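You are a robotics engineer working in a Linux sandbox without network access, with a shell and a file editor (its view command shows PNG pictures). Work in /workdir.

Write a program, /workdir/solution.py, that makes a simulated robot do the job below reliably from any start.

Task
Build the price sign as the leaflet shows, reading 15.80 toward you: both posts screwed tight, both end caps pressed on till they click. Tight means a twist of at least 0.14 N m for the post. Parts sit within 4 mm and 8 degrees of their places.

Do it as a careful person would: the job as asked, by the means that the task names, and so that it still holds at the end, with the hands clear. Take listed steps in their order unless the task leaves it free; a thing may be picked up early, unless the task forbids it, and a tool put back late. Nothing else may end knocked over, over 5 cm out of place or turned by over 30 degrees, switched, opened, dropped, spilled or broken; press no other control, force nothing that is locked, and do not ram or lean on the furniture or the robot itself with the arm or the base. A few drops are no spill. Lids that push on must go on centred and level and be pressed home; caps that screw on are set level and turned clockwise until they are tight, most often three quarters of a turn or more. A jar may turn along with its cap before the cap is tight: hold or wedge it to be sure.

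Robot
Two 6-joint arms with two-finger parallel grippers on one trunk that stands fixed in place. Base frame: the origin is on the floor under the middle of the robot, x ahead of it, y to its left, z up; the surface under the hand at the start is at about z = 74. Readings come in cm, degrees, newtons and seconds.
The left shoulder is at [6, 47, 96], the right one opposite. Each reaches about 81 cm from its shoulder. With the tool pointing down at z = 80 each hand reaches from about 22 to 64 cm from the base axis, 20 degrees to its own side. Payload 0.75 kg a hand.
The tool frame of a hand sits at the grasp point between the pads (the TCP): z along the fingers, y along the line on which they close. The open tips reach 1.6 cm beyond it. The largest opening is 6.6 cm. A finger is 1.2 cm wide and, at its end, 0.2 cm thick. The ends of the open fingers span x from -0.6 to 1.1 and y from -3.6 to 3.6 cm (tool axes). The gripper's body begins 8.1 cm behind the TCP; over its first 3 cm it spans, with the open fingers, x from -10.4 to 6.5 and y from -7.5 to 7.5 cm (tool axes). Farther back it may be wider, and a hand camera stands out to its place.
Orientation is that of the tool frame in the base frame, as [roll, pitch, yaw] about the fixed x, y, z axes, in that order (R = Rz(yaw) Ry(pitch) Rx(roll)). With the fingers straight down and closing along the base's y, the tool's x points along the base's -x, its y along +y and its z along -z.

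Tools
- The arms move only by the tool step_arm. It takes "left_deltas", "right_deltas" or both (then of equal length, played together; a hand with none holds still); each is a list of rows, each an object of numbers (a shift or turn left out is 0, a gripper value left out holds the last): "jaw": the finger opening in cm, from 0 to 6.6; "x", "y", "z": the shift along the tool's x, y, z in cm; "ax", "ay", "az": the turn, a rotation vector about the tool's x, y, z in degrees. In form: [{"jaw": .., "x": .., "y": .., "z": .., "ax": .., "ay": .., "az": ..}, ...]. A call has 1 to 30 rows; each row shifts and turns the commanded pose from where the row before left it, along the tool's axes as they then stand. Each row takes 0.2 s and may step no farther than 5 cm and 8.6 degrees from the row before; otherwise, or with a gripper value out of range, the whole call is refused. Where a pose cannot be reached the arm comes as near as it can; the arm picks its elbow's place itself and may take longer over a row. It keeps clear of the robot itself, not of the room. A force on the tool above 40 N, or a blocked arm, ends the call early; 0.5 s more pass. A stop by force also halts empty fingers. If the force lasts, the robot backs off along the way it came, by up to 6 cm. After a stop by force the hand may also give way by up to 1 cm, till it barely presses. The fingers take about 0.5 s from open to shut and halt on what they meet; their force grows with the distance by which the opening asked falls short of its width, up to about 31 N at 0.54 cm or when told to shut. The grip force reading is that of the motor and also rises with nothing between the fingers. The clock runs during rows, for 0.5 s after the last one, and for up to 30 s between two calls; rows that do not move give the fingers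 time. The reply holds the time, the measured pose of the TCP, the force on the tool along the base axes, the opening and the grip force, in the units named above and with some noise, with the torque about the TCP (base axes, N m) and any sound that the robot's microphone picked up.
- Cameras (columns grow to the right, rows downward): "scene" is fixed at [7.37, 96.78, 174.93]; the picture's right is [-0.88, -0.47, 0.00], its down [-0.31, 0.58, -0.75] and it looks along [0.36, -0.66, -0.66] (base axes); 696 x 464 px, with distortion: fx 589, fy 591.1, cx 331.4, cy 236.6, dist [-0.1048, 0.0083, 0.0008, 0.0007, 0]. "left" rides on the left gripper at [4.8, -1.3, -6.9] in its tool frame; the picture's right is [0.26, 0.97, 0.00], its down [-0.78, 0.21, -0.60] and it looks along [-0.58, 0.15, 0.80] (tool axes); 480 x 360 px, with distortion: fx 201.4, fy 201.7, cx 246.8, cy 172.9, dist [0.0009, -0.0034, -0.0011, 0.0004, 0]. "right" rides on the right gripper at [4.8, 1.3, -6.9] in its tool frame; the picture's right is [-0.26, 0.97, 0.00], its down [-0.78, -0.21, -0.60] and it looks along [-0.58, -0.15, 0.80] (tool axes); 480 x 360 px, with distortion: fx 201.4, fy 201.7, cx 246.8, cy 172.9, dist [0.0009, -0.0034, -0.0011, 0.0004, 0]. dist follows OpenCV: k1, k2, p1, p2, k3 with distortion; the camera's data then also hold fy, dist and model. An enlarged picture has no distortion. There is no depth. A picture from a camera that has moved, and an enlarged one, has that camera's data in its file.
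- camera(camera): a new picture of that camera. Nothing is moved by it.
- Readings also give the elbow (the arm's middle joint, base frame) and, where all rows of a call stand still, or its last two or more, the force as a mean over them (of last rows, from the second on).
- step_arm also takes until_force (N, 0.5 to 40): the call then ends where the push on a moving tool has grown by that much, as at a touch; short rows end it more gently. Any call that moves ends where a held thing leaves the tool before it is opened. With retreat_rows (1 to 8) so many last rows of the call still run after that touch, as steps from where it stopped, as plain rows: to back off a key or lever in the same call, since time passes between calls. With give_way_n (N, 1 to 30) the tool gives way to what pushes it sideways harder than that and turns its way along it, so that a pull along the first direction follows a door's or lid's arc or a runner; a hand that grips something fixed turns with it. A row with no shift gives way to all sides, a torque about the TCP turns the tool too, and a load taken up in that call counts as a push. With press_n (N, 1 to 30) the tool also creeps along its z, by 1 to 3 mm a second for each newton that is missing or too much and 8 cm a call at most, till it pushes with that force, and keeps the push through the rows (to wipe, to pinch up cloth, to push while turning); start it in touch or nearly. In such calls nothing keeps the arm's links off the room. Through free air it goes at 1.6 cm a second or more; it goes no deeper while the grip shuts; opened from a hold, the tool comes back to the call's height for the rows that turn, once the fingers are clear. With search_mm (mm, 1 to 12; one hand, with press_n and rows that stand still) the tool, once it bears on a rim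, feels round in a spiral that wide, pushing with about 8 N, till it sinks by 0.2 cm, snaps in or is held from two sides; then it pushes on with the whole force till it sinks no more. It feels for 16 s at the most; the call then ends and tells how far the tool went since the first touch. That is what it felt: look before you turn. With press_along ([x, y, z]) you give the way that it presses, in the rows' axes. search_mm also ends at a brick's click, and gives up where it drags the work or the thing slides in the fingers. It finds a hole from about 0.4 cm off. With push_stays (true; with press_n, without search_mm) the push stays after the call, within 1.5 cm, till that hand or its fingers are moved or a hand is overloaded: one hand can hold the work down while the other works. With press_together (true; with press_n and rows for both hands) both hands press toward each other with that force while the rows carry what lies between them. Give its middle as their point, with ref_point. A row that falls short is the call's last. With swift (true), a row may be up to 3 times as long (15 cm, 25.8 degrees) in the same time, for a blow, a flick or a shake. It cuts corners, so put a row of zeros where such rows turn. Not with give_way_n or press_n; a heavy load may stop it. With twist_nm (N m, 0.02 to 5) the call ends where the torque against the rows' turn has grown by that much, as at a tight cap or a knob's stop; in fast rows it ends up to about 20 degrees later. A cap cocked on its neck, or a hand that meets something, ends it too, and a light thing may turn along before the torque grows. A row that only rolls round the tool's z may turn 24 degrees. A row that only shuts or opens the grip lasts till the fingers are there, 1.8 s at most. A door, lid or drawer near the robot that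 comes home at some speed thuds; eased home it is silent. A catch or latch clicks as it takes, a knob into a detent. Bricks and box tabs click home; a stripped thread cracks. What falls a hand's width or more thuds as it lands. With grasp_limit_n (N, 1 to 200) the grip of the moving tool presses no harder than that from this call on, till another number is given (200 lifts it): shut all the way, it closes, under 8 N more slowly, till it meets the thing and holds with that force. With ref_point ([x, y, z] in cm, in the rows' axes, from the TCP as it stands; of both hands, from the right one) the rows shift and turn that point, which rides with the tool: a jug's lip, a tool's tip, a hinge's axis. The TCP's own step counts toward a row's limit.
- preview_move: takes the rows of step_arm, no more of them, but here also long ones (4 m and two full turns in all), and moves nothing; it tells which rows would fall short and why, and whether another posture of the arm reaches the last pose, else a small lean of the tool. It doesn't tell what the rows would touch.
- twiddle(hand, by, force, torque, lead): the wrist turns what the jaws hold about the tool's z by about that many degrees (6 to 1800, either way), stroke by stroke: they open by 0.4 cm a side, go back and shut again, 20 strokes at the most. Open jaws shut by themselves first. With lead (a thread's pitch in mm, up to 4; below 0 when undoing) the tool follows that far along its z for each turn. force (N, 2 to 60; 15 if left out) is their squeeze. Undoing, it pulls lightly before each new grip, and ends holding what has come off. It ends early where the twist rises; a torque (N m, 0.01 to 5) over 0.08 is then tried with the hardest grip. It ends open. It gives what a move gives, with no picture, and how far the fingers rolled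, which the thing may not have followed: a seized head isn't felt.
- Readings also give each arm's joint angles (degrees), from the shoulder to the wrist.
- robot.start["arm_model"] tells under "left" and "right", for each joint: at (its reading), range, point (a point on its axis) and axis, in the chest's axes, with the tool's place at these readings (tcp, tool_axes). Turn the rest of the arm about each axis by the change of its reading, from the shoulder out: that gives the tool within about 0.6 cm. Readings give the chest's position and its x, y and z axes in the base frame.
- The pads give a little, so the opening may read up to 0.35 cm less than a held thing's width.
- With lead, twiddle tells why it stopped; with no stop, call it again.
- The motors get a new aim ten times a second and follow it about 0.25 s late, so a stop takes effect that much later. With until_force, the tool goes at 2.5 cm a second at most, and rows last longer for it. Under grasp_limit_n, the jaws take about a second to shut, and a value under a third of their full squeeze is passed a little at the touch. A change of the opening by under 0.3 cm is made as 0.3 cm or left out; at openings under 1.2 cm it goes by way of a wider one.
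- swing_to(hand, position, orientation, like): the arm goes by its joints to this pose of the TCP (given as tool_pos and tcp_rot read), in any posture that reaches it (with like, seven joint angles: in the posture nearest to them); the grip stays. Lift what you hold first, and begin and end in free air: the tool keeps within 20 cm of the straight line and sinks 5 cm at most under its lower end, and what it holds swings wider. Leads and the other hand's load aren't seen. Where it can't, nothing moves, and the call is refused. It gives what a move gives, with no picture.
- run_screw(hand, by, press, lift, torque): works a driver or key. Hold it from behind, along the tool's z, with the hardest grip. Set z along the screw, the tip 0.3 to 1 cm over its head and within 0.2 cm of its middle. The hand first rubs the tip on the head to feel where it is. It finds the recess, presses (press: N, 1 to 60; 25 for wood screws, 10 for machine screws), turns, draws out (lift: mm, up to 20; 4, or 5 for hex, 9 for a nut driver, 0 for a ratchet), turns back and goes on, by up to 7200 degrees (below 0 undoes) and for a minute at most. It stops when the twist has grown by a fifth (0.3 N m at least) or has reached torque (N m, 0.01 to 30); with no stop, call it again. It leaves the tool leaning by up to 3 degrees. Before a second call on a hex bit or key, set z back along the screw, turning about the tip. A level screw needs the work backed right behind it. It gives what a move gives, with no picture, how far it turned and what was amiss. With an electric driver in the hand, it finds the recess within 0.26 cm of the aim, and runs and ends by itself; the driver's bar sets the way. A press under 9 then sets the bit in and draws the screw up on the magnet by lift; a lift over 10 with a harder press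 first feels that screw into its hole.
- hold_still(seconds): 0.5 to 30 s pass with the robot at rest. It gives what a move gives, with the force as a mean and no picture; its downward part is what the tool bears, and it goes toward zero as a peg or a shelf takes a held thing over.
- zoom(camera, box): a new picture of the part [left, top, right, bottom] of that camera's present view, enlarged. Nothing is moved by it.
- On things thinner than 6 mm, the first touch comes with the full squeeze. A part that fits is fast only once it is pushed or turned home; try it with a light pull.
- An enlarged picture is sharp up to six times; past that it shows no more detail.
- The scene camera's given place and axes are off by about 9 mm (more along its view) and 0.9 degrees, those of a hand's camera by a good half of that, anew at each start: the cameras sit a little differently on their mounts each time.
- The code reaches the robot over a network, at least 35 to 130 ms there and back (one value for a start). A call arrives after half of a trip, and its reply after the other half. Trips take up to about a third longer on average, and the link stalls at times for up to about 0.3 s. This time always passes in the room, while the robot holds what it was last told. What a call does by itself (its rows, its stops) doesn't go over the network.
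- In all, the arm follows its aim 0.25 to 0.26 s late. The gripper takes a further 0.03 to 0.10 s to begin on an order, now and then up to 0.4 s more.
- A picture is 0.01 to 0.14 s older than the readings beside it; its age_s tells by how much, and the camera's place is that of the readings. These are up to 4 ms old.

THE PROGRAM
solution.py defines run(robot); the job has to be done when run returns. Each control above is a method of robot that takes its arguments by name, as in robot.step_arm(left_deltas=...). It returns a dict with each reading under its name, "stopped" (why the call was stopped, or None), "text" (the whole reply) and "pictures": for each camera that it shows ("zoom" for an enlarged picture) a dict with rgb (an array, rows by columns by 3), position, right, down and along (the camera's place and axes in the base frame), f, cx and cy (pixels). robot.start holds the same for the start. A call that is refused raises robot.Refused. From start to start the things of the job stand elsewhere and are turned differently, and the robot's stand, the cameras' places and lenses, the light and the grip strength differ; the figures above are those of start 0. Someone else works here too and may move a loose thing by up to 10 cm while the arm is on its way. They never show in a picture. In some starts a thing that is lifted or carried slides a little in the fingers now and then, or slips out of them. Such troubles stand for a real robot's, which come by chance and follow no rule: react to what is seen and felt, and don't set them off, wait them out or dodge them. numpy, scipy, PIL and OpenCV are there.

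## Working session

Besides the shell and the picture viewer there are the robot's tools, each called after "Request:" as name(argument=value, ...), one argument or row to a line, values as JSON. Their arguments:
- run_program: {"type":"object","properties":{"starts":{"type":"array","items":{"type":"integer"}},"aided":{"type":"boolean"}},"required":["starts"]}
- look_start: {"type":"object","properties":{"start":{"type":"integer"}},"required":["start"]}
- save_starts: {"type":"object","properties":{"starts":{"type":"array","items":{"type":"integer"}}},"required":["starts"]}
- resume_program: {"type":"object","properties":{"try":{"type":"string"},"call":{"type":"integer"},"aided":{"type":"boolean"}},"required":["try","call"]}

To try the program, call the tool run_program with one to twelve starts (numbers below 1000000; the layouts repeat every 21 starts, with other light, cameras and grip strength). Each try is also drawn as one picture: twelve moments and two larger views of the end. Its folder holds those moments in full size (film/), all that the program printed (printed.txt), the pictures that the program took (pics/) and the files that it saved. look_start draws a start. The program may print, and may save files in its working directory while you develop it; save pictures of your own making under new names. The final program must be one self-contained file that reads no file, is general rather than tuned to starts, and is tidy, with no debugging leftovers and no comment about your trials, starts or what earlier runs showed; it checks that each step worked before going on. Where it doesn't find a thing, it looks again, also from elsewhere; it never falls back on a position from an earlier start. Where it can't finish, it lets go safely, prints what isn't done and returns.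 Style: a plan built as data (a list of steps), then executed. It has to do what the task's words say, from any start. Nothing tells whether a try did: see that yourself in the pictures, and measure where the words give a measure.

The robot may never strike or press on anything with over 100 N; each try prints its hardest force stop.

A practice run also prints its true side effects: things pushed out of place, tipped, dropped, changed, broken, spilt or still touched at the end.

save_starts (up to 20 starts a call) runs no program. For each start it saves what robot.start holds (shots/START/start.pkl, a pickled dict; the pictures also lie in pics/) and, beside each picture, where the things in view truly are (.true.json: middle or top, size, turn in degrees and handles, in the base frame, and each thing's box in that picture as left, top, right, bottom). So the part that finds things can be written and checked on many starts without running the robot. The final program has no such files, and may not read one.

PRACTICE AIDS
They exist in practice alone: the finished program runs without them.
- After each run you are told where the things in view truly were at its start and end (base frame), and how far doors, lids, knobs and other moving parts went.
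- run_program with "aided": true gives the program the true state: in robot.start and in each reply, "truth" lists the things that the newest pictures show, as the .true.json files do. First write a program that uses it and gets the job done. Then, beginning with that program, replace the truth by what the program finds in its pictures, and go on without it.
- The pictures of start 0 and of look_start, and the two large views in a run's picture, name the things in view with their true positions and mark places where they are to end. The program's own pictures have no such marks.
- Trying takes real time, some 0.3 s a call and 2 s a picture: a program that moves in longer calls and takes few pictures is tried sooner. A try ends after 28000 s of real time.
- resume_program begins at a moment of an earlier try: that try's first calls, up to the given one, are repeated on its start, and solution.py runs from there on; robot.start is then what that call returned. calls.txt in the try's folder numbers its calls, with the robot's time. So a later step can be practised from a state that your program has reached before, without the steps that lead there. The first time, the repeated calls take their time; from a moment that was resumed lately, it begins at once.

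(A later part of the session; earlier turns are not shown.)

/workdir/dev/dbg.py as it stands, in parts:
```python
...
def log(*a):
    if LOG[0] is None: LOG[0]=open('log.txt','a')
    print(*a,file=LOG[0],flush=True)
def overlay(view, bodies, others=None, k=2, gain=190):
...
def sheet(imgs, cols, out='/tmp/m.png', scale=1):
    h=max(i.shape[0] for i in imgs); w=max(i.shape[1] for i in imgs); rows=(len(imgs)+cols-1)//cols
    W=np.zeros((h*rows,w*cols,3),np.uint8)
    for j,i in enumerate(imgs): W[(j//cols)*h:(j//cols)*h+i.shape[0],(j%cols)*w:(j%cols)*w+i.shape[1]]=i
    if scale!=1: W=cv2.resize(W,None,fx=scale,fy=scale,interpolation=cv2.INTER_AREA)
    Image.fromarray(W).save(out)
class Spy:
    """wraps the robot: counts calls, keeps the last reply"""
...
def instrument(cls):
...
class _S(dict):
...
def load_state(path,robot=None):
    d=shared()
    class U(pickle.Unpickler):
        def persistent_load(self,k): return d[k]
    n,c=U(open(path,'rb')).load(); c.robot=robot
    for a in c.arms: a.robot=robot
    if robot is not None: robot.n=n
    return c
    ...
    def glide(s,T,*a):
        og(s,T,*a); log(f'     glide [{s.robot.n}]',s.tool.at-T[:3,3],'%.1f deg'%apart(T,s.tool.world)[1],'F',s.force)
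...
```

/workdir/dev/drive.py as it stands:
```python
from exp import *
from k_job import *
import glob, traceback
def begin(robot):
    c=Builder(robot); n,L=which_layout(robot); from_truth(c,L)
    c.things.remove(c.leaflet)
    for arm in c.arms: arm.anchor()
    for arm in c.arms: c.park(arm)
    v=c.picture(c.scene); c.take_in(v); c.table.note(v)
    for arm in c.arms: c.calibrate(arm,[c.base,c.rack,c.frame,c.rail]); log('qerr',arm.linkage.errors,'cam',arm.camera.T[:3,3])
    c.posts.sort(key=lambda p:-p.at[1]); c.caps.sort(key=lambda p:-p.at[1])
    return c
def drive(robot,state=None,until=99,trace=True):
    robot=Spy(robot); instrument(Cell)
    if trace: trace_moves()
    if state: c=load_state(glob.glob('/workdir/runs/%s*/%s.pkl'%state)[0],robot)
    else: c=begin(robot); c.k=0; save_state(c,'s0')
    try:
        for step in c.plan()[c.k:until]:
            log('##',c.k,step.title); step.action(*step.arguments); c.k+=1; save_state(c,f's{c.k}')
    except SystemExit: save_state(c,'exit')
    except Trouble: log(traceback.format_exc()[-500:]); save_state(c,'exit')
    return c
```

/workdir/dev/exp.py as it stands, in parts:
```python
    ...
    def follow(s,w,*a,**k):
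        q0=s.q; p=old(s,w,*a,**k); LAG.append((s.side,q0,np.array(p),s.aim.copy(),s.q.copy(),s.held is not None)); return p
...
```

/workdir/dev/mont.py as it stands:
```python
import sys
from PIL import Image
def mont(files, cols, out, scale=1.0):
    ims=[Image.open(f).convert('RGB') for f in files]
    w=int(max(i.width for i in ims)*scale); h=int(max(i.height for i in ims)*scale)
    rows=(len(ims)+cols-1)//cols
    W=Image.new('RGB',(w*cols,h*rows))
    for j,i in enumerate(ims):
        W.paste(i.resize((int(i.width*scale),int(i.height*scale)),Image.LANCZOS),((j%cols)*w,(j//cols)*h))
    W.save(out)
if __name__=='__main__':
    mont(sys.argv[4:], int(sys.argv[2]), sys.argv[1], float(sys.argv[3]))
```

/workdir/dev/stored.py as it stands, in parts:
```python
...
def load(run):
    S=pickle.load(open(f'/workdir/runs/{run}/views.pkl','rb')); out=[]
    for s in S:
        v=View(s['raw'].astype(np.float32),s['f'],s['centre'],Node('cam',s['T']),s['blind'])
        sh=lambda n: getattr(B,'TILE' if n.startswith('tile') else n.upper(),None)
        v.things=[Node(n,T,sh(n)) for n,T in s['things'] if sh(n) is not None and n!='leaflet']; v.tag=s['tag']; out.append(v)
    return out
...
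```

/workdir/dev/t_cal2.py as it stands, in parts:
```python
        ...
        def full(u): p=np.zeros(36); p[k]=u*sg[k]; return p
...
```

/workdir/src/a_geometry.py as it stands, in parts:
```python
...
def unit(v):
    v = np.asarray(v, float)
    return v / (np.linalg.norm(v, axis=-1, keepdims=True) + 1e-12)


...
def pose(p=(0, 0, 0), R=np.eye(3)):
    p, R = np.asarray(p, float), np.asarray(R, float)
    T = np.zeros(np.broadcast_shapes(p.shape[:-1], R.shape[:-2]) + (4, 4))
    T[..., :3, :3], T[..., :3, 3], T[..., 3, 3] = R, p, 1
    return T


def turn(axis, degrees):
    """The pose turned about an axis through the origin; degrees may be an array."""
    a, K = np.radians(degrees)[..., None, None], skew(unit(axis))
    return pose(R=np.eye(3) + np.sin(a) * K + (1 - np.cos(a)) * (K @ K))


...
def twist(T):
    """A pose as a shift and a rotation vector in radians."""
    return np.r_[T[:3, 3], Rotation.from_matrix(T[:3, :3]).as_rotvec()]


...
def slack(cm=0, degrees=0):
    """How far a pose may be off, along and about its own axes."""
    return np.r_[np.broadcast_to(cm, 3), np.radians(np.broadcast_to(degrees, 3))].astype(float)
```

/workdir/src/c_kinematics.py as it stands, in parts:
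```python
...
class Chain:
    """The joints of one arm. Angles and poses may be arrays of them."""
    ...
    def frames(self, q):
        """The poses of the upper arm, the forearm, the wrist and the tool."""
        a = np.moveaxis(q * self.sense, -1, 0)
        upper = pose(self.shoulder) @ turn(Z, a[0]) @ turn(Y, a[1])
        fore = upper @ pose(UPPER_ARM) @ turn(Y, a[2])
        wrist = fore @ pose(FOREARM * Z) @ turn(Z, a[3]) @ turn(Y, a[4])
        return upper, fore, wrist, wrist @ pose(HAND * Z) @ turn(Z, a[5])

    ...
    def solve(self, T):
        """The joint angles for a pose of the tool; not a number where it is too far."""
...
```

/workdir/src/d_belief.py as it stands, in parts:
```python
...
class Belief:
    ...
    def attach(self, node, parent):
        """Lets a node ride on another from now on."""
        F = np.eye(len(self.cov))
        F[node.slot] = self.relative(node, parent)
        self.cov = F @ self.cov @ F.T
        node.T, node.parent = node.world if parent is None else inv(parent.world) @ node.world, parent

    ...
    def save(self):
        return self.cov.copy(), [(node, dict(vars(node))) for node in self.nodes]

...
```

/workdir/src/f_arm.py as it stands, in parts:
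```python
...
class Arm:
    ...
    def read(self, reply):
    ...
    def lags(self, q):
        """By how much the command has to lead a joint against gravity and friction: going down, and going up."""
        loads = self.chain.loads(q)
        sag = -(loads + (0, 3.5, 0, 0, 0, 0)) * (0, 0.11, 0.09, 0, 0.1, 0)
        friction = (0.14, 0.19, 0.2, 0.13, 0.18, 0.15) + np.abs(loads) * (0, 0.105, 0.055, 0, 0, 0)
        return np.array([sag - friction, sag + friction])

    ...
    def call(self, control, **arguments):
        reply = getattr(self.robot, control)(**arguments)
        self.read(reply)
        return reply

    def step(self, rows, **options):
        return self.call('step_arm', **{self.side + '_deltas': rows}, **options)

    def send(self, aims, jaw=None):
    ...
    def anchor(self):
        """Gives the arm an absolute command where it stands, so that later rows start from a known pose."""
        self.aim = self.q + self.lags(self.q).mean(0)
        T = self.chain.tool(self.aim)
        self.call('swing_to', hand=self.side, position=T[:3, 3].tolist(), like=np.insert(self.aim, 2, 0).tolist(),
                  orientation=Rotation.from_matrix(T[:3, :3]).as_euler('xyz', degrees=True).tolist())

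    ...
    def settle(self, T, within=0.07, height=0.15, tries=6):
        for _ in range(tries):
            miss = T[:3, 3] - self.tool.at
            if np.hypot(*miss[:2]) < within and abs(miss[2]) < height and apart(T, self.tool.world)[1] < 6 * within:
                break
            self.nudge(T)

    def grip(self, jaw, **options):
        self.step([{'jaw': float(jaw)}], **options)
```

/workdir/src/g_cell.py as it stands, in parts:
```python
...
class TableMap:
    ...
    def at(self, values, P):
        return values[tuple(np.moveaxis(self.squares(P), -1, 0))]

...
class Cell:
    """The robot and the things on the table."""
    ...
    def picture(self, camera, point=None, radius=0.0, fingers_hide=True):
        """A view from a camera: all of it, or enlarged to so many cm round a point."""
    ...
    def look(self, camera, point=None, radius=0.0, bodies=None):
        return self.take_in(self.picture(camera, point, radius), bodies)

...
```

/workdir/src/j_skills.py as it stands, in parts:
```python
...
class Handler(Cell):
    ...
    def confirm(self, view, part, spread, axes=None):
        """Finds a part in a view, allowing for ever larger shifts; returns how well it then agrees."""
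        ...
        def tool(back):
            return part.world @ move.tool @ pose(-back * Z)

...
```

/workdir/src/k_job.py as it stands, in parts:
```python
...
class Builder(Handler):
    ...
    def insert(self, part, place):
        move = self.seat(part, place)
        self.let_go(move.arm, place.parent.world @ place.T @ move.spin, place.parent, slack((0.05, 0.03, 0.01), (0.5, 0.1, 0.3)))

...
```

Request:
run_program(
  starts=[10],
  aided=true,
)

```text
start 10: the program ran to its end; ended at 642 s after 388 calls; force stops 1, the hardest at 40 N; side effects: ps post is still touched; picture: runs/017_start10/film.png
truly, at the start (base frame, cm): sign frame middle [50.5, -24.9, 79.5], turned -88.0 degrees; figure one tile middle [51.5, 26.9, 77.6], turned -90.0 degrees; figure five tile middle [58.5, 37.7, 77.6], turned -90.0 degrees; point tile middle [51.5, 32.3, 77.6], turned -90.0 degrees; figure eight tile middle [51.5, 43.1, 77.6], turned -90.0 degrees; figure zero tile middle [58.5, 43.1, 77.6], turned -90.0 degrees; top rail middle [58.1, -25.3, 75.4], turned 100.0 degrees; offer card middle [64.0, -25.0, 78.1], turned -90.0 degrees; post middle [32.4, 17.3, 75.2], turned 114.0 degrees; post middle [38.1, -9.6, 75.2], turned 55.0 degrees; end cap middle [44.2, 8.7, 75.1], turned 26.0 degrees; end cap middle [47.3, -5.0, 75.1], turned 51.0 degrees; sign base middle [60.0, 5.0, 75.2], turned -90.0 degrees
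truly, at the end (base frame, cm): sign frame middle [46.2, -41.6, 79.5], turned -47.0 degrees; figure one tile middle [51.5, 26.9, 77.6], turned -90.0 degrees; figure five tile middle [58.5, 37.7, 77.6], turned -90.0 degrees; point tile middle [51.5, 32.3, 77.6], turned -90.0 degrees; figure eight tile middle [51.5, 43.1, 77.6], turned -90.0 degrees; figure zero tile middle [58.5, 43.1, 77.6], turned -90.0 degrees; top rail middle [53.6, -34.9, 75.4], turned 135.0 degrees; offer card middle [64.0, -25.0, 78.1], turned -90.0 degrees; post middle [38.5, 10.9, 80.7], turned -74.0 degrees; post middle [34.7, -21.6, 78.8], turned -61.0 degrees; end cap middle [34.9, 35.2, 75.1], turned -154.0 degrees; end cap middle [36.8, -51.3, 75.1], turned -109.0 degrees; sign base middle [39.0, 1.9, 75.2], turned -87.0 degrees; figure nine tile middle [58.5, 26.9, 77.6], turned -90.0 degrees; figure six tile middle [58.5, 32.3, 77.6], turned -90.0 degrees; figure three tile middle [51.5, 37.7, 77.6], turned -90.0 degrees
```

```bash
cd /workdir/runs/017*; grep -E 'qerr|jaw|##|==' log.txt | head -24 | cut -c1-170; sed -n '/## 6/,$p' log.txt | grep -v glide | cut -c1-200
```

```text
qerr [-0.6   0.07 -0.01  2.21 -1.11 -0.1   0.    0.   -0.03  0.   -0.14  0.  ] cam [ 4.8  -1.8  -7.17]
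qerr [ 1.67 -0.14  1.2  -4.66 -1.67 -1.85  0.   -0.02 -0.03  0.   -0.06  0.  ] cam [ 4.97  1.22 -7.7 ]
== saved s0 at call 45
## 0 make the cap ready
   jaw 2.12 2.2 lean 0.4954312180303012 skew 0.0
== saved s1 at call 66
## 1 make the cap ready
   jaw 2.07 2.2 lean 7.359594588039877 skew 0.0
== saved s2 at call 92
## 2 make the post ready
   jaw 2.39 2.5 lean 44.88100358476094 skew 0.0
== saved s3 at call 111
## 3 make the post ready
   jaw 2.39 2.5 lean 22.500114883987504 skew 0.0
== saved s4 at call 132
## 4 make the frame ready
   jaw 2.76 2.8 lean 0.15880243534734037 skew 0.0
== saved s5 at call 153
## 5 make the rail ready
   jaw 2.71 2.8 lean 7.50812083741322 skew 1.210272543453695e-15
== saved s6 at call 172
## 6 draw the base within reach
== saved s7 at call 364
## 7 screw a post tight
## 6 draw the base within reach
  v058 [176] left f197 0.1s rack:0.52 (5)
  v059 [178] left f341 0.1s  (2)
     nudge [180] [ 0.12 -0.03  0.26] -> [ 0.23 -0.05  0.25] 0.6 deg F [1.3 1.4 8.8]
     nudge [181] [ 0.23 -0.05  0.25] -> [ 0.18 -0.07  0.25] 0.5 deg F [ 3.7 -1.2  8.6]
     nudge [182] [ 0.18 -0.07  0.25] -> [ 0.12 -0.06  0.26] 0.8 deg F [ 24.8 -13.6   9.7]
     nudge [183] [ 0.12 -0.06  0.26] -> [-0.04 -0.04  0.26] 0.4 deg F [-17.5  11.8   7.3]
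     nudge [184] [-0.04 -0.04  0.26] -> [ 0.07 -0.02  0.24] 0.3 deg F [13.  -7.6 16.9]
     nudge [185] [ 0.07 -0.02  0.24] -> [ 0.07 -0.01  0.23] 0.3 deg F [13.7 -7.1 17.7]
  [187 step_arm] {} stopped in row 4 (left hand): the force on the tool passed its limit at 40 N (the readings are from after the stop); the commanded pose is now the measured one | ['time_s: 383.0', 
  v060 [192] left f197 0.1s rack:0.60 (5)
  pull left -9.0 [-17.43  -1.57   0.  ] pred err [ 0.2  -0.01  0.    0.    0.   -0.68] [59.47  5.11 74.  ] -88.11007004210444
  v061 [194] left f197 0.1s  (4)
  v062 [196] left f343 0.0s  (2)
     nudge [198] [0.13 0.05 0.29] -> [0.16 0.04 0.28] 0.3 deg F [-7.1  3.8 10.2]
     nudge [199] [0.16 0.04 0.28] -> [ 0.2  -0.03  0.28] 0.5 deg F [ 5.9 -2.6 11.7]
     nudge [200] [ 0.2  -0.03  0.28] -> [ 0.17 -0.04  0.27] 0.5 deg F [-2.7  3.2 10.4]
     nudge [201] [ 0.17 -0.04  0.27] -> [ 0.14 -0.04  0.26] 0.5 deg F [-9.2  8.4  9.4]
     nudge [202] [ 0.14 -0.04  0.26] -> [ 0.13 -0.05  0.26] 0.4 deg F [14.2 -9.3 11.1]
     nudge [203] [ 0.13 -0.05  0.26] -> [ 0.05 -0.02  0.26] 0.4 deg F [-7.7  4.3 10. ]
   drag [0.99 0.93 0.21] [ 28.8 -12.1  -8.7] 0.83
   drag [1.33 1.38 0.37] [25.2 -6.9 -7.6] 0.78
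  [207 step_arm] {} stopped in row 5 (left hand): the held thing left the tool; the commanded pose is now the measured one | ['time_s: 405.5', "left joints allow a turn about the tool's z of: [300.0, 
  v063 [212] left f197 0.1s base:0.08 stud:0.00 (3)
  v064 [212] left f197 0.1s stud:0.24 (3)
  pull left -9.0 [-17.41  -1.73   0.  ] pred err [ 0.08  1.42  0.    0.    0.   -8.64] [55.77  6.1  74.  ] -72.64560390178707
  v065 [215] right f197 0.1s base:0.62 stud:0.68 (2)
  v066 [215] right f197 0.1s stud:0.42 (2)
  v067 [217] right f344 0.1s base:0.67 (2)
  v068 [217] right f344 0.1s base:0.66 stud:0.08 (2)
  v069 [217] right f344 0.1s base:0.53 (2)
     nudge [219] [0.28 0.   0.31] -> [0.24 0.04 0.29] 0.3 deg F [-13.4 -10.2  10.4]
     nudge [220] [0.24 0.04 0.29] -> [0.18 0.01 0.32] 0.4 deg F [22.4 11.1 -1.4]
     nudge [221] [0.18 0.01 0.32] -> [0.14 0.03 0.31] 0.6 deg F [ 0.8 -4.1  8. ]
     nudge [222] [0.14 0.03 0.31] -> [0.16 0.07 0.33] 0.6 deg F [-18.5 -13.    9.5]
     nudge [223] [0.16 0.07 0.33] -> [0.12 0.14 0.3 ] 0.4 deg F [-13.3  -8.2  10.4]
     nudge [224] [0.12 0.14 0.3 ] -> [0.11 0.1  0.31] 0.8 deg F [21.5 11.7 -2. ]
   drag [ 1.05 -0.78  0.04] [26.5 11.2 -7.4] 0.9
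   drag [ 1.94 -1.43  0.26] [24.4  4.5 -8.4] 0.76
  [228 step_arm] {} stopped in row 4 (right hand): the held thing left the tool; the commanded pose is now the measured one | ['time_s: 439.0', "right joints allow a turn about the tool's z of: [270.0
  v070 [233] right f197 0.1s base:0.24 stud:0.09 rack:0.69 (3)
  v071 [233] right f197 0.1s base:0.57 stud:0.56 rack:0.70 (3)
  v072 [233] right f197 0.1s stud:0.57 rack:0.64 (3)
  pull right 9.0 [-17.25  -2.96   0.  ] pred err [-0.25  1.37  0.   -0.   -0.    9.02] [53.23  4.49 74.  ] -86.09046238222254
  v073 [236] right f197 0.1s stud:0.51 (3)
  v074 [238] right f360 0.0s  (2)
     nudge [240] [0.13 0.06 0.33] -> [0.15 0.1  0.33] 0.6 deg F [-13.6 -12.4   8.7]
     nudge [241] [0.15 0.1  0.33] -> [0.2  0.14 0.3 ] 0.4 deg F [-13.4 -12.7   8.6]
     nudge [242] [0.2  0.14 0.3 ] -> [0.15 0.12 0.34] 0.4 deg F [22.3 17.2 -1. ]
     nudge [243] [0.15 0.12 0.34] -> [0.16 0.13 0.31] 0.8 deg F [15.3 12.1  9.9]
     nudge [244] [0.16 0.13 0.31] -> [0.14 0.14 0.33] 0.3 deg F [-18.7 -16.2   5.5]
     nudge [245] [0.14 0.14 0.33] -> [0.16 0.15 0.32] 0.4 deg F [10.8  8.   9.8]
   drag [ 1.33 -0.6   0.52] [27.9 16.8 -6.3] 0.78
  [248 step_arm] {} stopped in row 5 (right hand): the held thing left the tool; the commanded pose is now the measured one | ['time_s: 465.1', "right joints allow a turn about the tool's z of: [40.0,
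  v075 [253] right f197 0.1s base:0.09 stud:0.00 rail:0.56 (4)
  v076 [253] right f197 0.1s rail:0.57 (4)
  pull right 9.0 [-17.42  -1.66   0.  ] pred err [-0.58  1.43  0.   -0.   -0.    8.24] [51.67  3.71 74.  ] -92.56759850197972
  v077 [256] left f197 0.1s  (4)
  v078 [258] left f337 0.1s  (2)
     nudge [260] [0.48 0.18 0.08] -> [0.28 0.15 0.07] 0.4 deg F [ 22.2 -10.5   0.5]
     nudge [261] [0.28 0.15 0.07] -> [-0.03  0.02  0.05] 0.1 deg F [18.7 -9.3 -0.9]
   drag [1.33 0.76 0.02] [ 28.  -11.9  -4. ] 0.74
   drag [2.05 1.23 0.04] [23.6 -4.1 -2.7] 0.74
   drag [1.9  1.24 0.  ] [21.6 -2.6 -1.3] 0.74
   drag [ 1.63  0.74 -0.01] [16.9 -2.3 -2.9] 0.76
  v079 [270] left f197 0.1s stud:0.72 (3)
  pull left -9.0 [-13.98  -0.7    0.  ] pred err [ 0.1  -0.47  0.    0.    0.   -2.72] [43.98  4.45 74.  ] -61.7944044175337
  v080 [273] right f197 0.1s  (3)
  v081 [275] right f363 0.1s  (2)
     nudge [277] [0.14 0.02 0.15] -> [0.15 0.1  0.17] 0.4 deg F [-7.7 -6.4  6.5]
     nudge [278] [0.15 0.1  0.17] -> [0.11 0.13 0.15] 0.3 deg F [-2.3 -3.   6.8]
     nudge [279] [0.11 0.13 0.15] -> [-0.04 -0.07  0.16] 0.2 deg F [21.8 16.6 -4.1]
     nudge [280] [-0.04 -0.07  0.16] -> [-0.01 -0.06  0.15] 0.3 deg F [-4.1 -4.2  4.1]
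     nudge [281] [-0.01 -0.06  0.15] -> [0.02 0.05 0.15] 0.4 deg F [-19.9 -15.5   3.8]
     nudge [282] [0.02 0.05 0.15] -> [0.13 0.14 0.14] 0.2 deg F [-13.2  -9.5   4.1]
   drag [ 1.3  -0.76  0.05] [26.9 14.  -8.9] 0.74
   drag [ 1.93 -1.3   0.05] [25.1  8.3 -7.2] 0.74
   drag [ 2.08 -1.38  0.04] [21.8  3.8 -8.8] 0.74
  v082 [290] right f197 0.1s rail:0.48 (4)
  pull right 9.0 [-10.24  -2.52   0.  ] pred err [-0.03 -0.2   0.   -0.   -0.    2.  ] [39.31  1.84 74.  ] -84.71807863978441
  v083 [292] right f197 0.2s card:0.00 (5)
  v084 [294] right f360 0.0s  (2)
     nudge [296] [ 0.02 -0.01  0.11] -> [0.05 0.03 0.1 ] 0.3 deg F [ 6.9  7.8 12.7]
   drag [ 1.64 -1.2   0.07] [24.8 12.2 -7.9] 0.74
  v085 [302] right f197 0.2s tile9:0.62 card:0.00 (5)
  pull right 9.0 [-2.14  1.12  0.  ] pred err [ 0.05  0.01  0.   -0.   -0.    0.04] [39.04  1.76 74.  ] -86.24037014290839
  v086 [304] right f197 0.1s stud:0.72 stand:0.67 (4)
  v087 [306] right f357 0.0s stud:0.75 (2)
     nudge [308] [-0.06 -0.01  0.11] -> [0.06 0.03 0.16] 0.3 deg F [-13.2 -14.2   9.1]
     nudge [309] [0.06 0.03 0.16] -> [0.13 0.15 0.14] 0.4 deg F [-13.3 -14.1   7.1]
     nudge [310] [0.13 0.15 0.14] -> [0.14 0.16 0.13] 0.4 deg F [ 8.4  9.  11.3]
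     nudge [311] [0.14 0.16 0.13] -> [0.15 0.16 0.12] 0.4 deg F [ 3.5  4.5 10.3]
     nudge [312] [0.15 0.16 0.12] -> [0.15 0.15 0.13] 0.4 deg F [7.1 9.8 8.9]
     nudge [313] [0.15 0.15 0.13] -> [0.13 0.14 0.14] 0.5 deg F [15.5 16.6 11.1]
   drag [ 1.59 -1.22  0.04] [23.3  9.9 -5.6] 0.74
  v088 [319] right f197 0.1s  (3)
  pull right 9.0 [-1.63  1.22  0.  ] pred err [ 0.01 -0.01  0.   -0.   -0.    0.09] [39.02  1.83 74.  ] -86.34800224695435
  v089 [321] right f197 0.2s stand:0.65 card:0.00 (6)
  v090 [323] right f358 0.0s stud:0.64 (2)
   drag [ 1.53 -1.18  0.06] [22.1  9.  -6.7] 0.74
  v091 [330] right f197 0.1s stand:0.74 card:0.00 (4)
  pull right 9.0 [-1.6   1.15  0.  ] pred err [-0.01  0.01  0.   -0.   -0.    0.08] [38.99  1.82 74.  ] -86.4388145759689
  v092 [332] right f197 0.1s stand:0.63 (3)
  v093 [334] right f358 0.0s stud:0.74 (2)
     nudge [336] [-0.05 -0.07  0.12] -> [-0.04 -0.05  0.13] 0.3 deg F [-12.5 -12.8   7.6]
     nudge [337] [-0.04 -0.05  0.13] -> [0.11 0.08 0.11] 0.2 deg F [-12.6 -14.5   9.3]
     nudge [338] [0.11 0.08 0.11] -> [0.19 0.18 0.14] 0.9 deg F [13.  12.3 -2.2]
     nudge [339] [0.19 0.18 0.14] -> [0.07 0.23 0.17] 0.7 deg F [2.5 2.7 2.6]
     nudge [340] [0.07 0.23 0.17] -> [-0.04  0.03  0.13] 0.3 deg F [-4.9 -4.3  3.2]
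     nudge [341] [-0.04  0.03  0.13] -> [-0.02 -0.    0.12] 0.1 deg F [-6.1 -6.7  4.9]
   drag [ 1.5  -1.16  0.04] [15.3  2.7 -6.1] 0.74
  v094 [347] right f197 0.1s  (3)
  pull right 9.0 [-1.55  1.16  0.  ] pred err [ 0.04  0.03  0.   -0.   -0.    0.03] [38.98  1.81 74.  ] -86.51253382205431
  v095 [349] right f197 0.1s  (3)
  v096 [351] right f357 0.1s stud:0.67 (2)
     nudge [353] [0.07 0.   0.11] -> [0.06 0.08 0.1 ] 0.1 deg F [ 6.5  4.1 12. ]
     nudge [354] [0.06 0.08 0.1 ] -> [0.06 0.08 0.1 ] 0.2 deg F [ 8.4  7.5 11.5]
     nudge [355] [0.06 0.08 0.1 ] -> [0.06 0.07 0.1 ] 0.3 deg F [ 8.4  8.1 12.3]
     nudge [356] [0.06 0.07 0.1 ] -> [0.06 0.07 0.1 ] 0.3 deg F [ 9.2  8.  10.1]
     nudge [357] [0.06 0.07 0.1 ] -> [0.05 0.06 0.11] 0.2 deg F [4.8 3.2 7. ]
     nudge [358] [0.05 0.06 0.11] -> [0.05 0.06 0.11] 0.2 deg F [12.  12.6  9.1]
   drag [ 1.45 -1.16  0.06] [16.2  2.4 -9.1] 0.74
  v097 [364] right f197 0.1s stand:0.74 (3)
  pull right 9.0 [-1.53  1.17  0.  ] pred err [ 0.03 -0.01  0.   -0.   -0.    0.16] [38.93  1.86 74.  ] -86.59386541311221
== saved s7 at call 364
## 7 screw a post tight
  v098 [367] left f197 0.1s rack:0.67 post:0.74 (4)
  v099 [369] left f371 0.1s post:0.72 (2)
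     nudge [371] [-0.   -0.03  0.12] -> [-0.1  -0.06 -0.11] 0.2 deg F [-9.8 -0.7  3.1]
   jaw 2.42 2.5 lean 0.3615574096263122 skew 0.0
  v100 [374] left f197 0.1s post:0.79 (3)
  v101 [376] left f197 0.1s stud:0.74 post:1.00 (4)
  v102 [378] scene f2524 0.0s stud:0.47 post:0.97 (3)
  v103 [379] left f424 0.1s post:0.95 (2)
     nudge [380] [0.03 0.02 0.51] -> [0.04 0.06 0.03] 0.3 deg F [ 2.9 -0.4  3.9]
  v104 [381] left f415 0.1s post:0.94 (2)
     nudge [382] [0.09 0.06 0.2 ] -> [ 0.05 -0.22 -0.05] 0.3 deg F [-12.   14.7  -1. ]
     nudge [383] [ 0.05 -0.22 -0.05] -> [ 0.21 -0.1  -0.06] 0.3 deg F [  8.7 -10.   -4. ]
     nudge [384] [ 0.21 -0.1  -0.06] -> [-0.02  0.06 -0.26] 0.1 deg F [ 12.5 -14.4  -4.9]
     nudge [385] [-0.02  0.06 -0.26] -> [ 0.01 -0.04  0.01] 0.2 deg F [ 0.9 -0.7 -8.8]
     nudge [386] [ 0.01 -0.04  0.41] -> [ 0.1 -0.1  0.3] 0.4 deg F [ 3.4 -4.2  4.4]
     nudge [387] [ 0.1 -0.1  0.7] -> [-0.04  0.   -0.01] 0.4 deg F [-0.6  1.5  4.1]
  lowered post 0.5318873295069011 [-0.06 -0.08  0.53 -0.11  0.11 -0.23]
== saved exit at call 388
```

```bash
cd /workdir
cat > solution.py <<'EOF'
import sys; sys.path.insert(0,'/workdir/dev')
from drive import *
def run(robot):
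    robot=Spy(robot); c=Cell(robot); arm=c.left; arm.anchor()
    arm.follow([arm.solve(pose((38,13,92))@turn(Z,-45)@DOWN)]); arm.follow([arm.solve(pose((38,13,88))@turn(Z,-45)@DOWN)])
    out=[]; step=np.array([0.04,0.15,0.07,0.05,0.05,0.05])
    for d in [0]*4+[1]*8+[-1]*24+[0]*3+[1]*24+[-8,8,-8,8,-8,8,-16,16,-16,16]:
        arm.send([arm.aim+d*step]); out.append((arm.aim.copy(),arm.q.copy(),arm.force.copy()))
    pickle.dump(out,open('stairs.pkl','wb')); log(arm.lags(arm.q))
EOF
rm -f /tmp/m.png; python3 dev/mont.py /tmp/m.png 3 0.9 runs/017*/v/059.jpg runs/017*/v/084.jpg runs/017*/v/103.jpg
```

```text
(no output)
```

View /tmp/m.png

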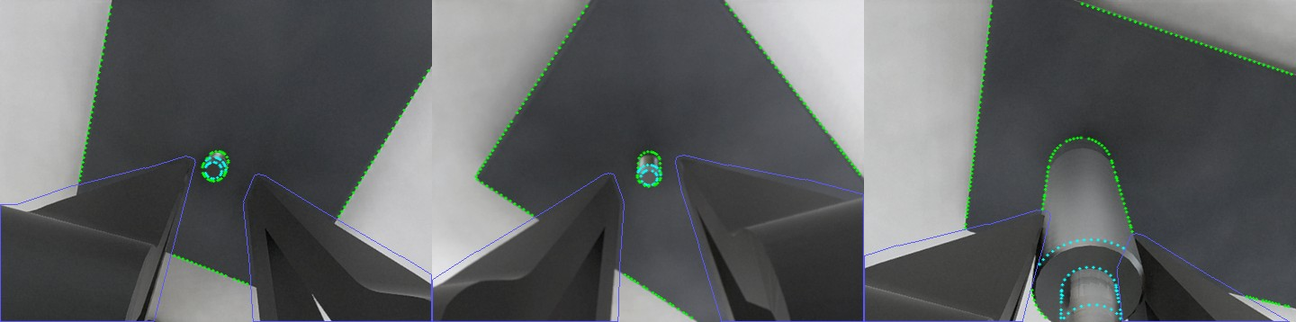

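Request:
run_program(
  starts=[10],
  aided=true,
)

```text
start 10: the program ran to its end; ended at 66 s after 76 calls; force stops 0; side effects: none; picture: runs/018_start10/film.png
truly, at the start (base frame, cm): sign frame middle [50.5, -24.9, 79.5], turned -88.0 degrees; figure one tile middle [51.5, 26.9, 77.6], turned -90.0 degrees; figure five tile middle [58.5, 37.7, 77.6], turned -90.0 degrees; point tile middle [51.5, 32.3, 77.6], turned -90.0 degrees; figure eight tile middle [51.5, 43.1, 77.6], turned -90.0 degrees; figure zero tile middle [58.5, 43.1, 77.6], turned -90.0 degrees; top rail middle [58.1, -25.3, 75.4], turned 100.0 degrees; offer card middle [64.0, -25.0, 78.1], turned -90.0 degrees; post middle [32.4, 17.3, 75.2], turned 114.0 degrees; post middle [38.1, -9.6, 75.2], turned 55.0 degrees; end cap middle [44.2, 8.7, 75.1], turned 26.0 degrees; end cap middle [47.3, -5.0, 75.1], turned 51.0 degrees; sign base middle [60.0, 5.0, 75.2], turned -90.0 degrees
truly, at the end (base frame, cm): sign frame middle [50.5, -24.9, 79.5], turned -88.0 degrees; figure one tile middle [51.5, 26.9, 77.6], turned -90.0 degrees; figure five tile middle [58.5, 37.7, 77.6], turned -90.0 degrees; point tile middle [51.5, 32.3, 77.6], turned -90.0 degrees; figure eight tile middle [51.5, 43.1, 77.6], turned -90.0 degrees; figure zero tile middle [58.5, 43.1, 77.6], turned -90.0 degrees; top rail middle [58.1, -25.3, 75.4], turned 100.0 degrees; offer card middle [64.0, -25.0, 78.1], turned -90.0 degrees; post middle [32.4, 17.3, 75.2], turned 114.0 degrees; post middle [38.1, -9.6, 75.2], turned 55.0 degrees; end cap middle [44.2, 8.7, 75.1], turned 26.0 degrees; end cap middle [47.3, -5.0, 75.1], turned 51.0 degrees; sign base middle [60.0,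 5.0, 75.2], turned -90.0 degrees; figure nine tile middle [58.5, 26.9, 77.6], turned -90.0 degrees; figure three tile middle [51.5, 37.7, 77.6], turned -90.0 degrees; figure six tile middle [58.5, 32.3, 77.6], turned -90.0 degrees
```

```bash
cd /workdir/runs/018*; cat log.txt; cat > ../../dev/plot.py <<'EOF'
import numpy as np, cv2
def panel(series,title,w=420,h=260,dots=True):
    im=np.full((h,w,3),255,np.uint8); X=np.concatenate([s[0] for s in series]); Y=np.concatenate([s[1] for s in series])
    x0,x1,y0,y1=X.min(),X.max()+1e-9,Y.min(),Y.max()+1e-9
    for (x,y),col in zip(series,[(200,0,0),(0,0,200),(0,140,0),(0,0,0)]):
        p=np.c_[10+(x-x0)/(x1-x0)*(w-20),h-10-(y-y0)/(y1-y0)*(h-35)].astype(np.int32)
        cv2.polylines(im,[p],False,col,1,cv2.LINE_AA)
        for a in p if dots else (): cv2.circle(im,tuple(map(int,a)),2,col,-1)
    cv2.putText(im,'%s x %.2f..%.2f y %.2f..%.2f'%(title,x0,x1,y0,y1),(4,14),0,0.45,(0,0,0),1,cv2.LINE_AA); return im
EOF
python3 - <<'EOF'
import sys; sys.path.insert(0,'/workdir/dev')
from dbg import *; from plot import panel
o=pickle.load(open('stairs.pkl','rb')); A=np.array([a[0] for a in o]); Q=np.array([a[1] for a in o]); t=np.arange(len(A))
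os.remove('/tmp/m.png'); sheet([panel([(t,A[:,j]-Q[0,j]),(t,Q[:,j]-Q[0,j])],f'J{j+1}') for j in range(6)],3)
EOF
```

```text
[[-0.14 -2.41 -0.76 -0.13 -0.18 -0.15]
 [ 0.14 -0.24  0.06  0.13  0.18  0.15]]
```

View /tmp/m.png

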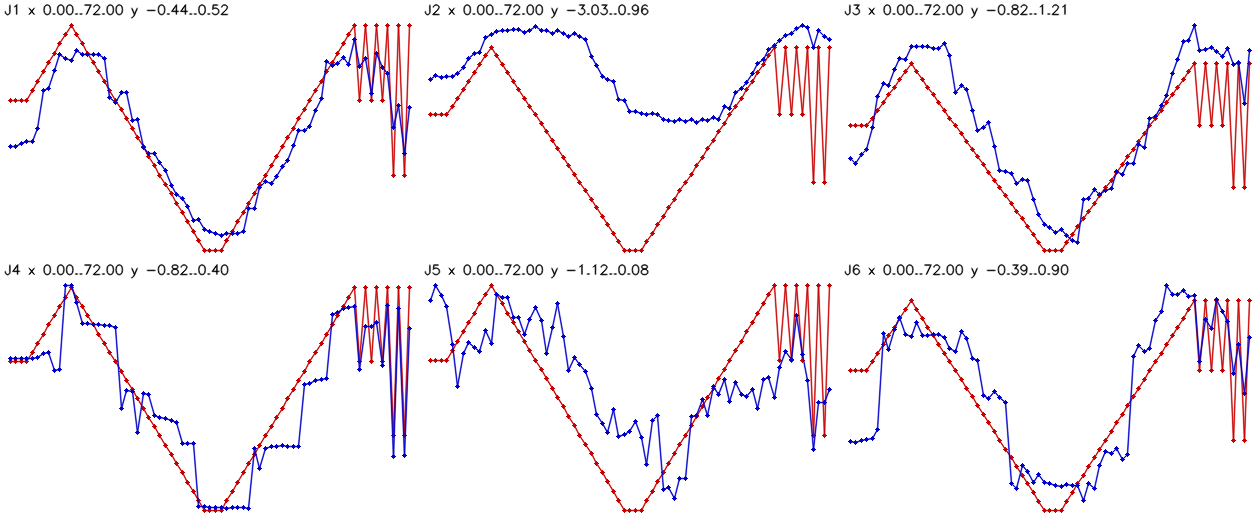

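```bash
cd /workdir/runs/018*; python3 - <<'EOF'
import sys; sys.path.insert(0,'/workdir/dev')
from dbg import *; from plot import panel
o=pickle.load(open('stairs.pkl','rb')); A=np.array([a[0] for a in o]); Q=np.array([a[1] for a in o]); t=np.arange(len(A)); ch=Chain('left')
out=unit([32,-34,0]); B=np.array([out,np.cross(Z,out),Z])
TA,TQ=ch.tool(A),ch.tool(Q); a=(TA[:,:3,3]-TQ[0,:3,3])@B.T; q=(TQ[:,:3,3]-TQ[0,:3,3])@B.T
os.remove('/tmp/m.png'); sheet([panel([(t,a[:,j]),(t,q[:,j])],n) for j,n in enumerate(('radial','tang','z'))],3)
import json
print(open('calls.txt').read()[:100])
EOF
cd /workdir; cat > solution.py <<'EOF'
import sys; sys.path.insert(0,'/workdir/dev')
from drive import *
def run(robot):
    robot=Spy(robot); instrument(Cell)
    c=load_state('/workdir/runs/017_start10/exit.pkl',robot); arm=c.left; z0=arm.tool.at.copy()
    def show(r): log([l for l in r['text'].split('\n') if not l.startswith(('right','chest','left_elbow','time'))], arm.tool.at-z0)
    for k in range(5):
        r=arm.call('twiddle',hand='left',by=360,force=15,torque=0.2,lead=1.25); show(r)
        v=c.picture(c.scene,c.posts[0].middle,8); Image.fromarray(overlay(v,[c.base],k=1)).save(f'tw{k}.png')
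EOF
```

```text
1 0.9 s swing_to
2 3.5 s step_arm
3 4.9 s step_arm
4 5.8 s step_arm
5 6.6 s step_arm
6 7.4 s step_ar
```

View /tmp/m.png

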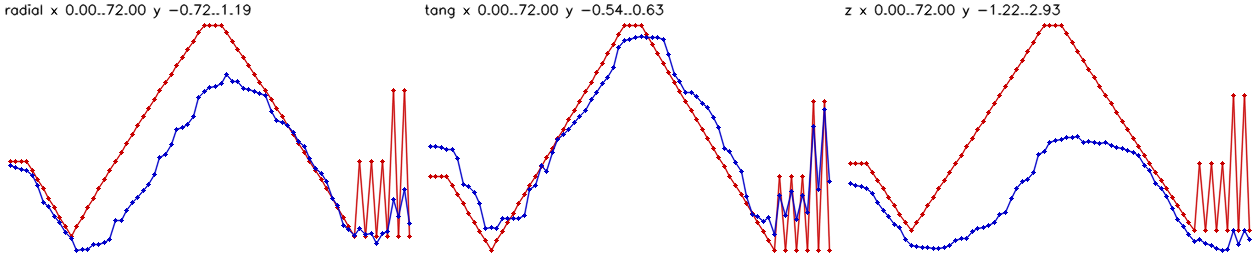

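Request:
resume_program(
  try="017_start10",
  call=388,
)

```text
start 10: the program ran to its end; ended at 862 s after 10 calls; force stops 1, the hardest at 40 N; side effects: none; picture: runs/019_start10/film.png
truly, at the start (base frame, cm): sign frame middle [50.5, -24.9, 79.5], turned -88.0 degrees; figure one tile middle [51.5, 26.9, 77.6], turned -90.0 degrees; figure five tile middle [58.5, 37.7, 77.6], turned -90.0 degrees; point tile middle [51.5, 32.3, 77.6], turned -90.0 degrees; figure eight tile middle [51.5, 43.1, 77.6], turned -90.0 degrees; figure zero tile middle [58.5, 43.1, 77.6], turned -90.0 degrees; top rail middle [58.1, -25.3, 75.4], turned 100.0 degrees; offer card middle [64.0, -25.0, 78.1], turned -90.0 degrees; post middle [32.4, 17.3, 75.2], turned 114.0 degrees; post middle [38.1, -9.6, 75.2], turned 55.0 degrees; end cap middle [44.2, 8.7, 75.1], turned 26.0 degrees; end cap middle [47.3, -5.0, 75.1], turned 51.0 degrees; sign base middle [60.0, 5.0, 75.2], turned -90.0 degrees
truly, at the end (base frame, cm): sign frame middle [46.2, -41.6, 79.5], turned -47.0 degrees; figure one tile middle [51.5, 26.9, 77.6], turned -90.0 degrees; figure five tile middle [58.5, 37.7, 77.6], turned -90.0 degrees; point tile middle [51.5, 32.3, 77.6], turned -90.0 degrees; figure eight tile middle [51.5, 43.1, 77.6], turned -90.0 degrees; figure zero tile middle [58.5, 43.1, 77.6], turned -90.0 degrees; top rail middle [53.6, -34.9, 75.4], turned 135.0 degrees; offer card middle [64.0, -25.0, 78.1], turned -90.0 degrees; post middle [38.5, 10.9, 80.7], turned -137.0 degrees; post middle [34.7, -21.6, 78.8], turned -61.0 degrees; end cap middle [34.9, 35.2, 75.1], turned -154.0 degrees; end cap middle [36.8, -51.3, 75.1], turned -109.0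 degrees; sign base middle [39.0, 1.9, 75.2], turned -87.0 degrees; figure nine tile middle [58.5, 26.9, 77.6], turned -90.0 degrees; figure six tile middle [58.5, 32.3, 77.6], turned -90.0 degrees; figure three tile middle [51.5, 37.7, 77.6], turned -90.0 degrees
```

```bash
cd /workdir/runs/019*; grep -v '^  \[' log.txt | cut -c1-700; tail -10 calls.txt
```

```text
['left_tool_pos: [38.43, 11.05, 83.78]', 'left_tcp_rot: [-176.5, 0.7, -16.5]', 'left_ft_force: [-5.2, 6.7, 0.5]', 'left_torque: [-0.34, -0.34, 0.01]', 'left_gripper_width: 2.44', 'left_finger_force: 13.7', 'left_joint angles: [49.0, 35.6, 0.0, 80.5, -2.8, 66.4, -146.4]', 'stops so far: 1, the hardest at 40 N', 'fingers rolled: 8.0', 'strokes: 3', 'stopped: the arm has no room for the strokes'] [0.   0.09 0.45]
['left_tool_pos: [38.77, 10.91, 82.28]', 'left_tcp_rot: [-175.8, 1.3, -21.3]', 'left_ft_force: [-3.3, 2.9, 2.6]', 'left_mean force: [-2.81, 3.51, 2.04]', 'left_torque: [-0.22, -0.24, -0.05]', 'left_gripper_width: 6.58', 'left_finger_force: 0.1', 'left_joint angles: [49.0, 38.0, 0.0, 79.4, -3.4, 65.7, -150.9]', 'stops so far: 1, the hardest at 40 N', 'fingers rolled: 46.0', 'strokes: 3'] [ 0.35 -0.03 -1.07]
['left_tool_pos: [38.64, 10.94, 82.06]', 'left_tcp_rot: [-176.1, 2.9, -46.4]', 'left_ft_force: [-3.5, 8.7, -0.3]', 'left_torque: [-0.57, -0.1, 0.01]', 'left_gripper_width: 2.44', 'left_finger_force: 14.6', 'left_joint angles: [49.4, 38.0, 0.0, 79.9, -4.1, 65.2, -175.4]', 'stops so far: 1, the hardest at 40 N', 'fingers rolled: 3.0', 'strokes: 3', 'stopped: the arm has no room for the strokes'] [ 0.22  0.01 -1.31]
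['left_tool_pos: [38.39, 11.0, 81.86]', 'left_tcp_rot: [-175.2, 0.4, -12.4]', 'left_ft_force: [-3.7, 4.9, -0.2]', 'left_torque: [-0.43, -0.19, 0.04]', 'left_gripper_width: 2.46', 'left_finger_force: 13.4', 'left_joint angles: [49.5, 37.9, 0.0, 80.6, -4.0, 64.8, -141.1]', 'stops so far: 1, the hardest at 40 N', 'fingers rolled: 3.0', 'strokes: 3', 'stopped: the arm has no room for the strokes'] [-0.03  0.06 -1.52]
['left_tool_pos: [38.45, 11.08, 79.38]', 'left_tcp_rot: [-175.2, 2.9, -42.4]', 'left_ft_force: [0.2, 1.3, 3.1]', 'left_mean force: [-0.24, 0.7, 3.55]', 'left_torque: [0.02, -0.03, -0.03]', 'left_gripper_width: 6.55', 'left_finger_force: 0.1', 'left_joint angles: [49.7, 40.5, 0.0, 81.0, -4.9, 62.0, -170.4]', 'stops so far: 1, the hardest at 40 N', 'fingers rolled: 3.0', 'strokes: 3'] [ 0.04  0.17 -4.03]
389 674.2 s twiddle
390 674.3 s zoom
391 740.5 s twiddle
392 740.6 s zoom
393 768.0 s twiddle
394 768.1 s zoom
395 802.2 s twiddle
396 802.3 s zoom
397 862.3 s twiddle
398 862.5 s zoom
```

```bash
cd /workdir; cat > solution.py <<'EOF'
import sys; sys.path.insert(0,'/workdir/dev')
from drive import *
def run(robot):
    robot=Spy(robot); instrument(Cell)
    c=load_state('/workdir/runs/017_start10/exit.pkl',robot); arm=c.left; post=arm.held
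    c.belief.attach(post,c.base); arm.held=None; arm.grip(3.6)
    def wind(j6):
        T=pose(post.at+7.6*Z)@turn(Z,np.arange(0,360,5.))@DOWN; q=arm.solve(T); return q[np.abs(q[:,5]-j6).argmin()]
    for stroke in range(6):
        arm.anchor(); q=wind(160); arm.follow([q]); T=arm.frames(q)[2]; arm.settle(T,0.1,0.2)
        c.confirm(c.picture(arm.camera),post,slack((0.02,0.02,0.15),(0.3,0.3,0)))
        log('stroke',stroke,'post',twist(inv(c.base.world)@post.world)[:3],'tool-post',arm.tool.at-post.at,arm.q)
        arm.grip(0,grasp_limit_n=15); log(' jaw',arm.jaw,robot.last['left_finger_force'],robot.last['left_torque'])
        for k in range(5):
            r=arm.step([{'az':15,'z':0.125*15/360}]*4,twist_nm=0.2)
            log('   ',arm.q[5].round(1),r['left_torque'],arm.force,arm.tool.at-post.at,r['stopped'])
            if r['stopped']: break
        arm.grip(3.6)
        if r['stopped'] and stroke>2: break
    arm.anchor(); arm.glide(pose(4*Z)@arm.tool.world); c.look(arm.camera)
EOF
```

```text
(no output)
```

Request:
resume_program(
  try="017_start10",
  call=388,
)

```text
start 10: the program ran to its end; ended at 783 s after 76 calls; force stops 0; side effects: none; picture: runs/020_start10/film.png
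truly, at the start (base frame, cm): sign frame middle [50.5, -24.9, 79.5], turned -88.0 degrees; figure one tile middle [51.5, 26.9, 77.6], turned -90.0 degrees; figure five tile middle [58.5, 37.7, 77.6], turned -90.0 degrees; point tile middle [51.5, 32.3, 77.6], turned -90.0 degrees; figure eight tile middle [51.5, 43.1, 77.6], turned -90.0 degrees; figure zero tile middle [58.5, 43.1, 77.6], turned -90.0 degrees; top rail middle [58.1, -25.3, 75.4], turned 100.0 degrees; offer card middle [64.0, -25.0, 78.1], turned -90.0 degrees; post middle [32.4, 17.3, 75.2], turned 114.0 degrees; post middle [38.1, -9.6, 75.2], turned 55.0 degrees; end cap middle [44.2, 8.7, 75.1], turned 26.0 degrees; end cap middle [47.3, -5.0, 75.1], turned 51.0 degrees; sign base middle [60.0, 5.0, 75.2], turned -90.0 degrees
truly, at the end (base frame, cm): sign frame middle [46.2, -41.6, 79.5], turned -47.0 degrees; figure one tile middle [51.5, 26.9, 77.6], turned -90.0 degrees; figure five tile middle [58.5, 37.7, 77.6], turned -90.0 degrees; point tile middle [51.5, 32.3, 77.6], turned -90.0 degrees; figure eight tile middle [51.5, 43.1, 77.6], turned -90.0 degrees; figure zero tile middle [58.5, 43.1, 77.6], turned -90.0 degrees; top rail middle [53.6, -34.9, 75.4], turned 135.0 degrees; offer card middle [64.0, -25.0, 78.1], turned -90.0 degrees; post middle [38.5, 10.9, 80.2], turned -72.0 degrees; post middle [34.7, -21.6, 78.8], turned -61.0 degrees; end cap middle [34.9, 35.2, 75.1], turned -154.0 degrees; end cap middle [36.8, -51.3, 75.1], turned -109.0 degrees; sign base middle [39.0, 1.9, 75.2], turned -87.0 degrees; figure nine tile middle [58.5, 26.9, 77.6], turned -90.0 degrees; figure six tile middle [58.5, 32.3, 77.6], turned -90.0 degrees; figure three tile middle [51.5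, 37.7, 77.6], turned -90.0 degrees
```

```bash
cd /workdir/runs/020*; grep -v '^  v' log.txt | cut -c1-220
```

```text
stroke 0 post [-8.97  0.05  1.87] tool-post [-0.02 -0.03  7.58] [ 48.53  35.45  81.65  -1.82  63.95 157.83]
 jaw 2.44 13.3 [-0.19, -0.45, -0.03]
    98.5 [-0.22, -0.37, -0.01] [-11.1  12.3  -0.2] [0.01 0.03 7.54] None
    38.5 [0.28, -0.04, 0.02] [-3.   2.5 -0.3] [0.03 0.04 7.51] None
    -21.5 [0.04, 0.21, 0.06] [-1.9  2.1  0.3] [0.05 0.04 7.48] None
    -81.3 [0.34, 0.44, 0.12] [-1.1 -0.3 -0.3] [0.05 0.06 7.47] None
    -141.6 [0.35, 0.4, 0.1] [ 1.  -2.8  2.6] [0.06 0.04 7.45] None
stroke 1 post [-8.98  0.04  1.82] tool-post [0.04 0.04 7.61] [ 48.44  35.52  81.58  -1.87  64.04 157.66]
 jaw 2.44 13.3 [-0.35, -0.24, -0.01]
    98.2 [0.01, 0.16, 0.09] [ 2.7 -2.9  0. ] [0.03 0.06 7.58] None
    38.4 [0.2, 0.26, 0.12] [-1.4  2.1  0. ] [0.03 0.06 7.55] None
    -21.6 [0.07, 0.19, 0.11] [-4.3  3.8 -0.5] [0.03 0.04 7.53] None
    -81.3 [0.25, 0.4, 0.11] [ 5.4 -7.   2.5] [0.03 0.02 7.51] None
    -141.7 [0.4, 0.45, 0.09] [ 0.9 -0.9  1.3] [0.03 0.02 7.5 ] None
stroke 2 post [-8.98  0.04  1.71] tool-post [0.04 0.05 7.71] [ 48.49  35.5   81.65  -1.97  63.96 157.75]
 jaw 2.44 13.4 [-0.31, -0.22, -0.02]
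    98.5 [0.42, 0.12, -0.03] [-2.   0.9  0.2] [0.02 0.05 7.68] None
    38.7 [0.32, 0.17, 0.06] [-1.6  1.2  0.4] [0.04 0.04 7.65] None
    -21.2 [0.24, 0.3, 0.12] [-0.5 -0.2 -0.2] [0.03 0.03 7.63] None
    -81.5 [0.19, 0.33, 0.07] [ 1.2 -1.2  0.2] [0.01 0.03 7.61] None
    -141.3 [0.17, 0.24, 0.07] [-2.2  2.5  0. ] [0.01 0.04 7.59] None
stroke 3 post [-8.97  0.04  1.59] tool-post [0.04 0.02 7.81] [ 48.53  35.49  81.7   -2.04  63.78 157.63]
 jaw 2.44 14.0 [-0.27, 0.01, 0.01]
    98.1 [0.12, -0.08, 0.05] [ 2.1 -2.  -1. ] [-0.    0.02  7.77] None
    38.2 [0.12, 0.19, 0.1] [ 2.5 -3.4 -0.5] [0.01 0.04 7.74] None
    -21.3 [0.33, 0.45, 0.08] [ 2.5 -2.3  0.7] [0.02 0.05 7.72] None
    -81.5 [0.36, 0.42, 0.13] [ 1.9 -3.6  0.2] [0.03 0.05 7.7 ] None
    -141.6 [0.31, 0.37, 0.09] [ 2.4 -4.2  1.3] [0.04 0.06 7.67] None
stroke 4 post [-8.97  0.04  1.48] tool-post [0.06 0.06 7.91] [ 48.46  35.5   81.71  -1.93  63.8  157.62]
 jaw 2.44 13.4 [0.12, 0.2, 0.01]
    99.1 [-0.02, 0.14, 0.09] [ 2.8 -2.1  0.7] [0.01 0.01 7.87] None
    38.8 [-0.42, -0.11, 0.08] [-3.2  2.8  0.1] [0.01 0.03 7.84] None
    -21.2 [-0.23, 0.0, 0.05] [-2.9  4.6  0.3] [0.02 0.06 7.82] None
    -80.7 [-0.07, 0.08, 0.3] [-1.2  0.4  0.7] [0.07 0.1  7.81] None
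    -140.4 [0.02, 0.13, 0.35] [-2.1  1.9 -0.3] [0.12 0.03 7.83] None
stroke 5 post [-8.97  0.04  1.38] tool-post [ 0.17 -0.1   8.06] [ 48.51  35.59  81.44  -2.01  63.63 157.7 ]
 jaw 2.44 12.8 [0.24, 0.06, 0.02]
    98.7 [-0.03, -0.06, 0.19] [ 6.9 -8.2 -0.8] [0.03 0.1  8.08] None
    39.1 [0.16, 0.09, 0.17] [ 7.8 -9.9 -0.5] [0.06 0.08 8.11] None
    -21.1 [0.17, 0.03, 0.23] [ 6.4 -8.   0.7] [0.04 0.06 8.13] None
    -80.8 [0.38, 0.23, 0.15] [  7.5 -10.5  -0.1] [-0.    0.03  8.13] None
    -141.2 [0.38, 0.22, 0.2] [ 2.8 -4.4 -0.1] [0.02 0.08 8.14] None
```

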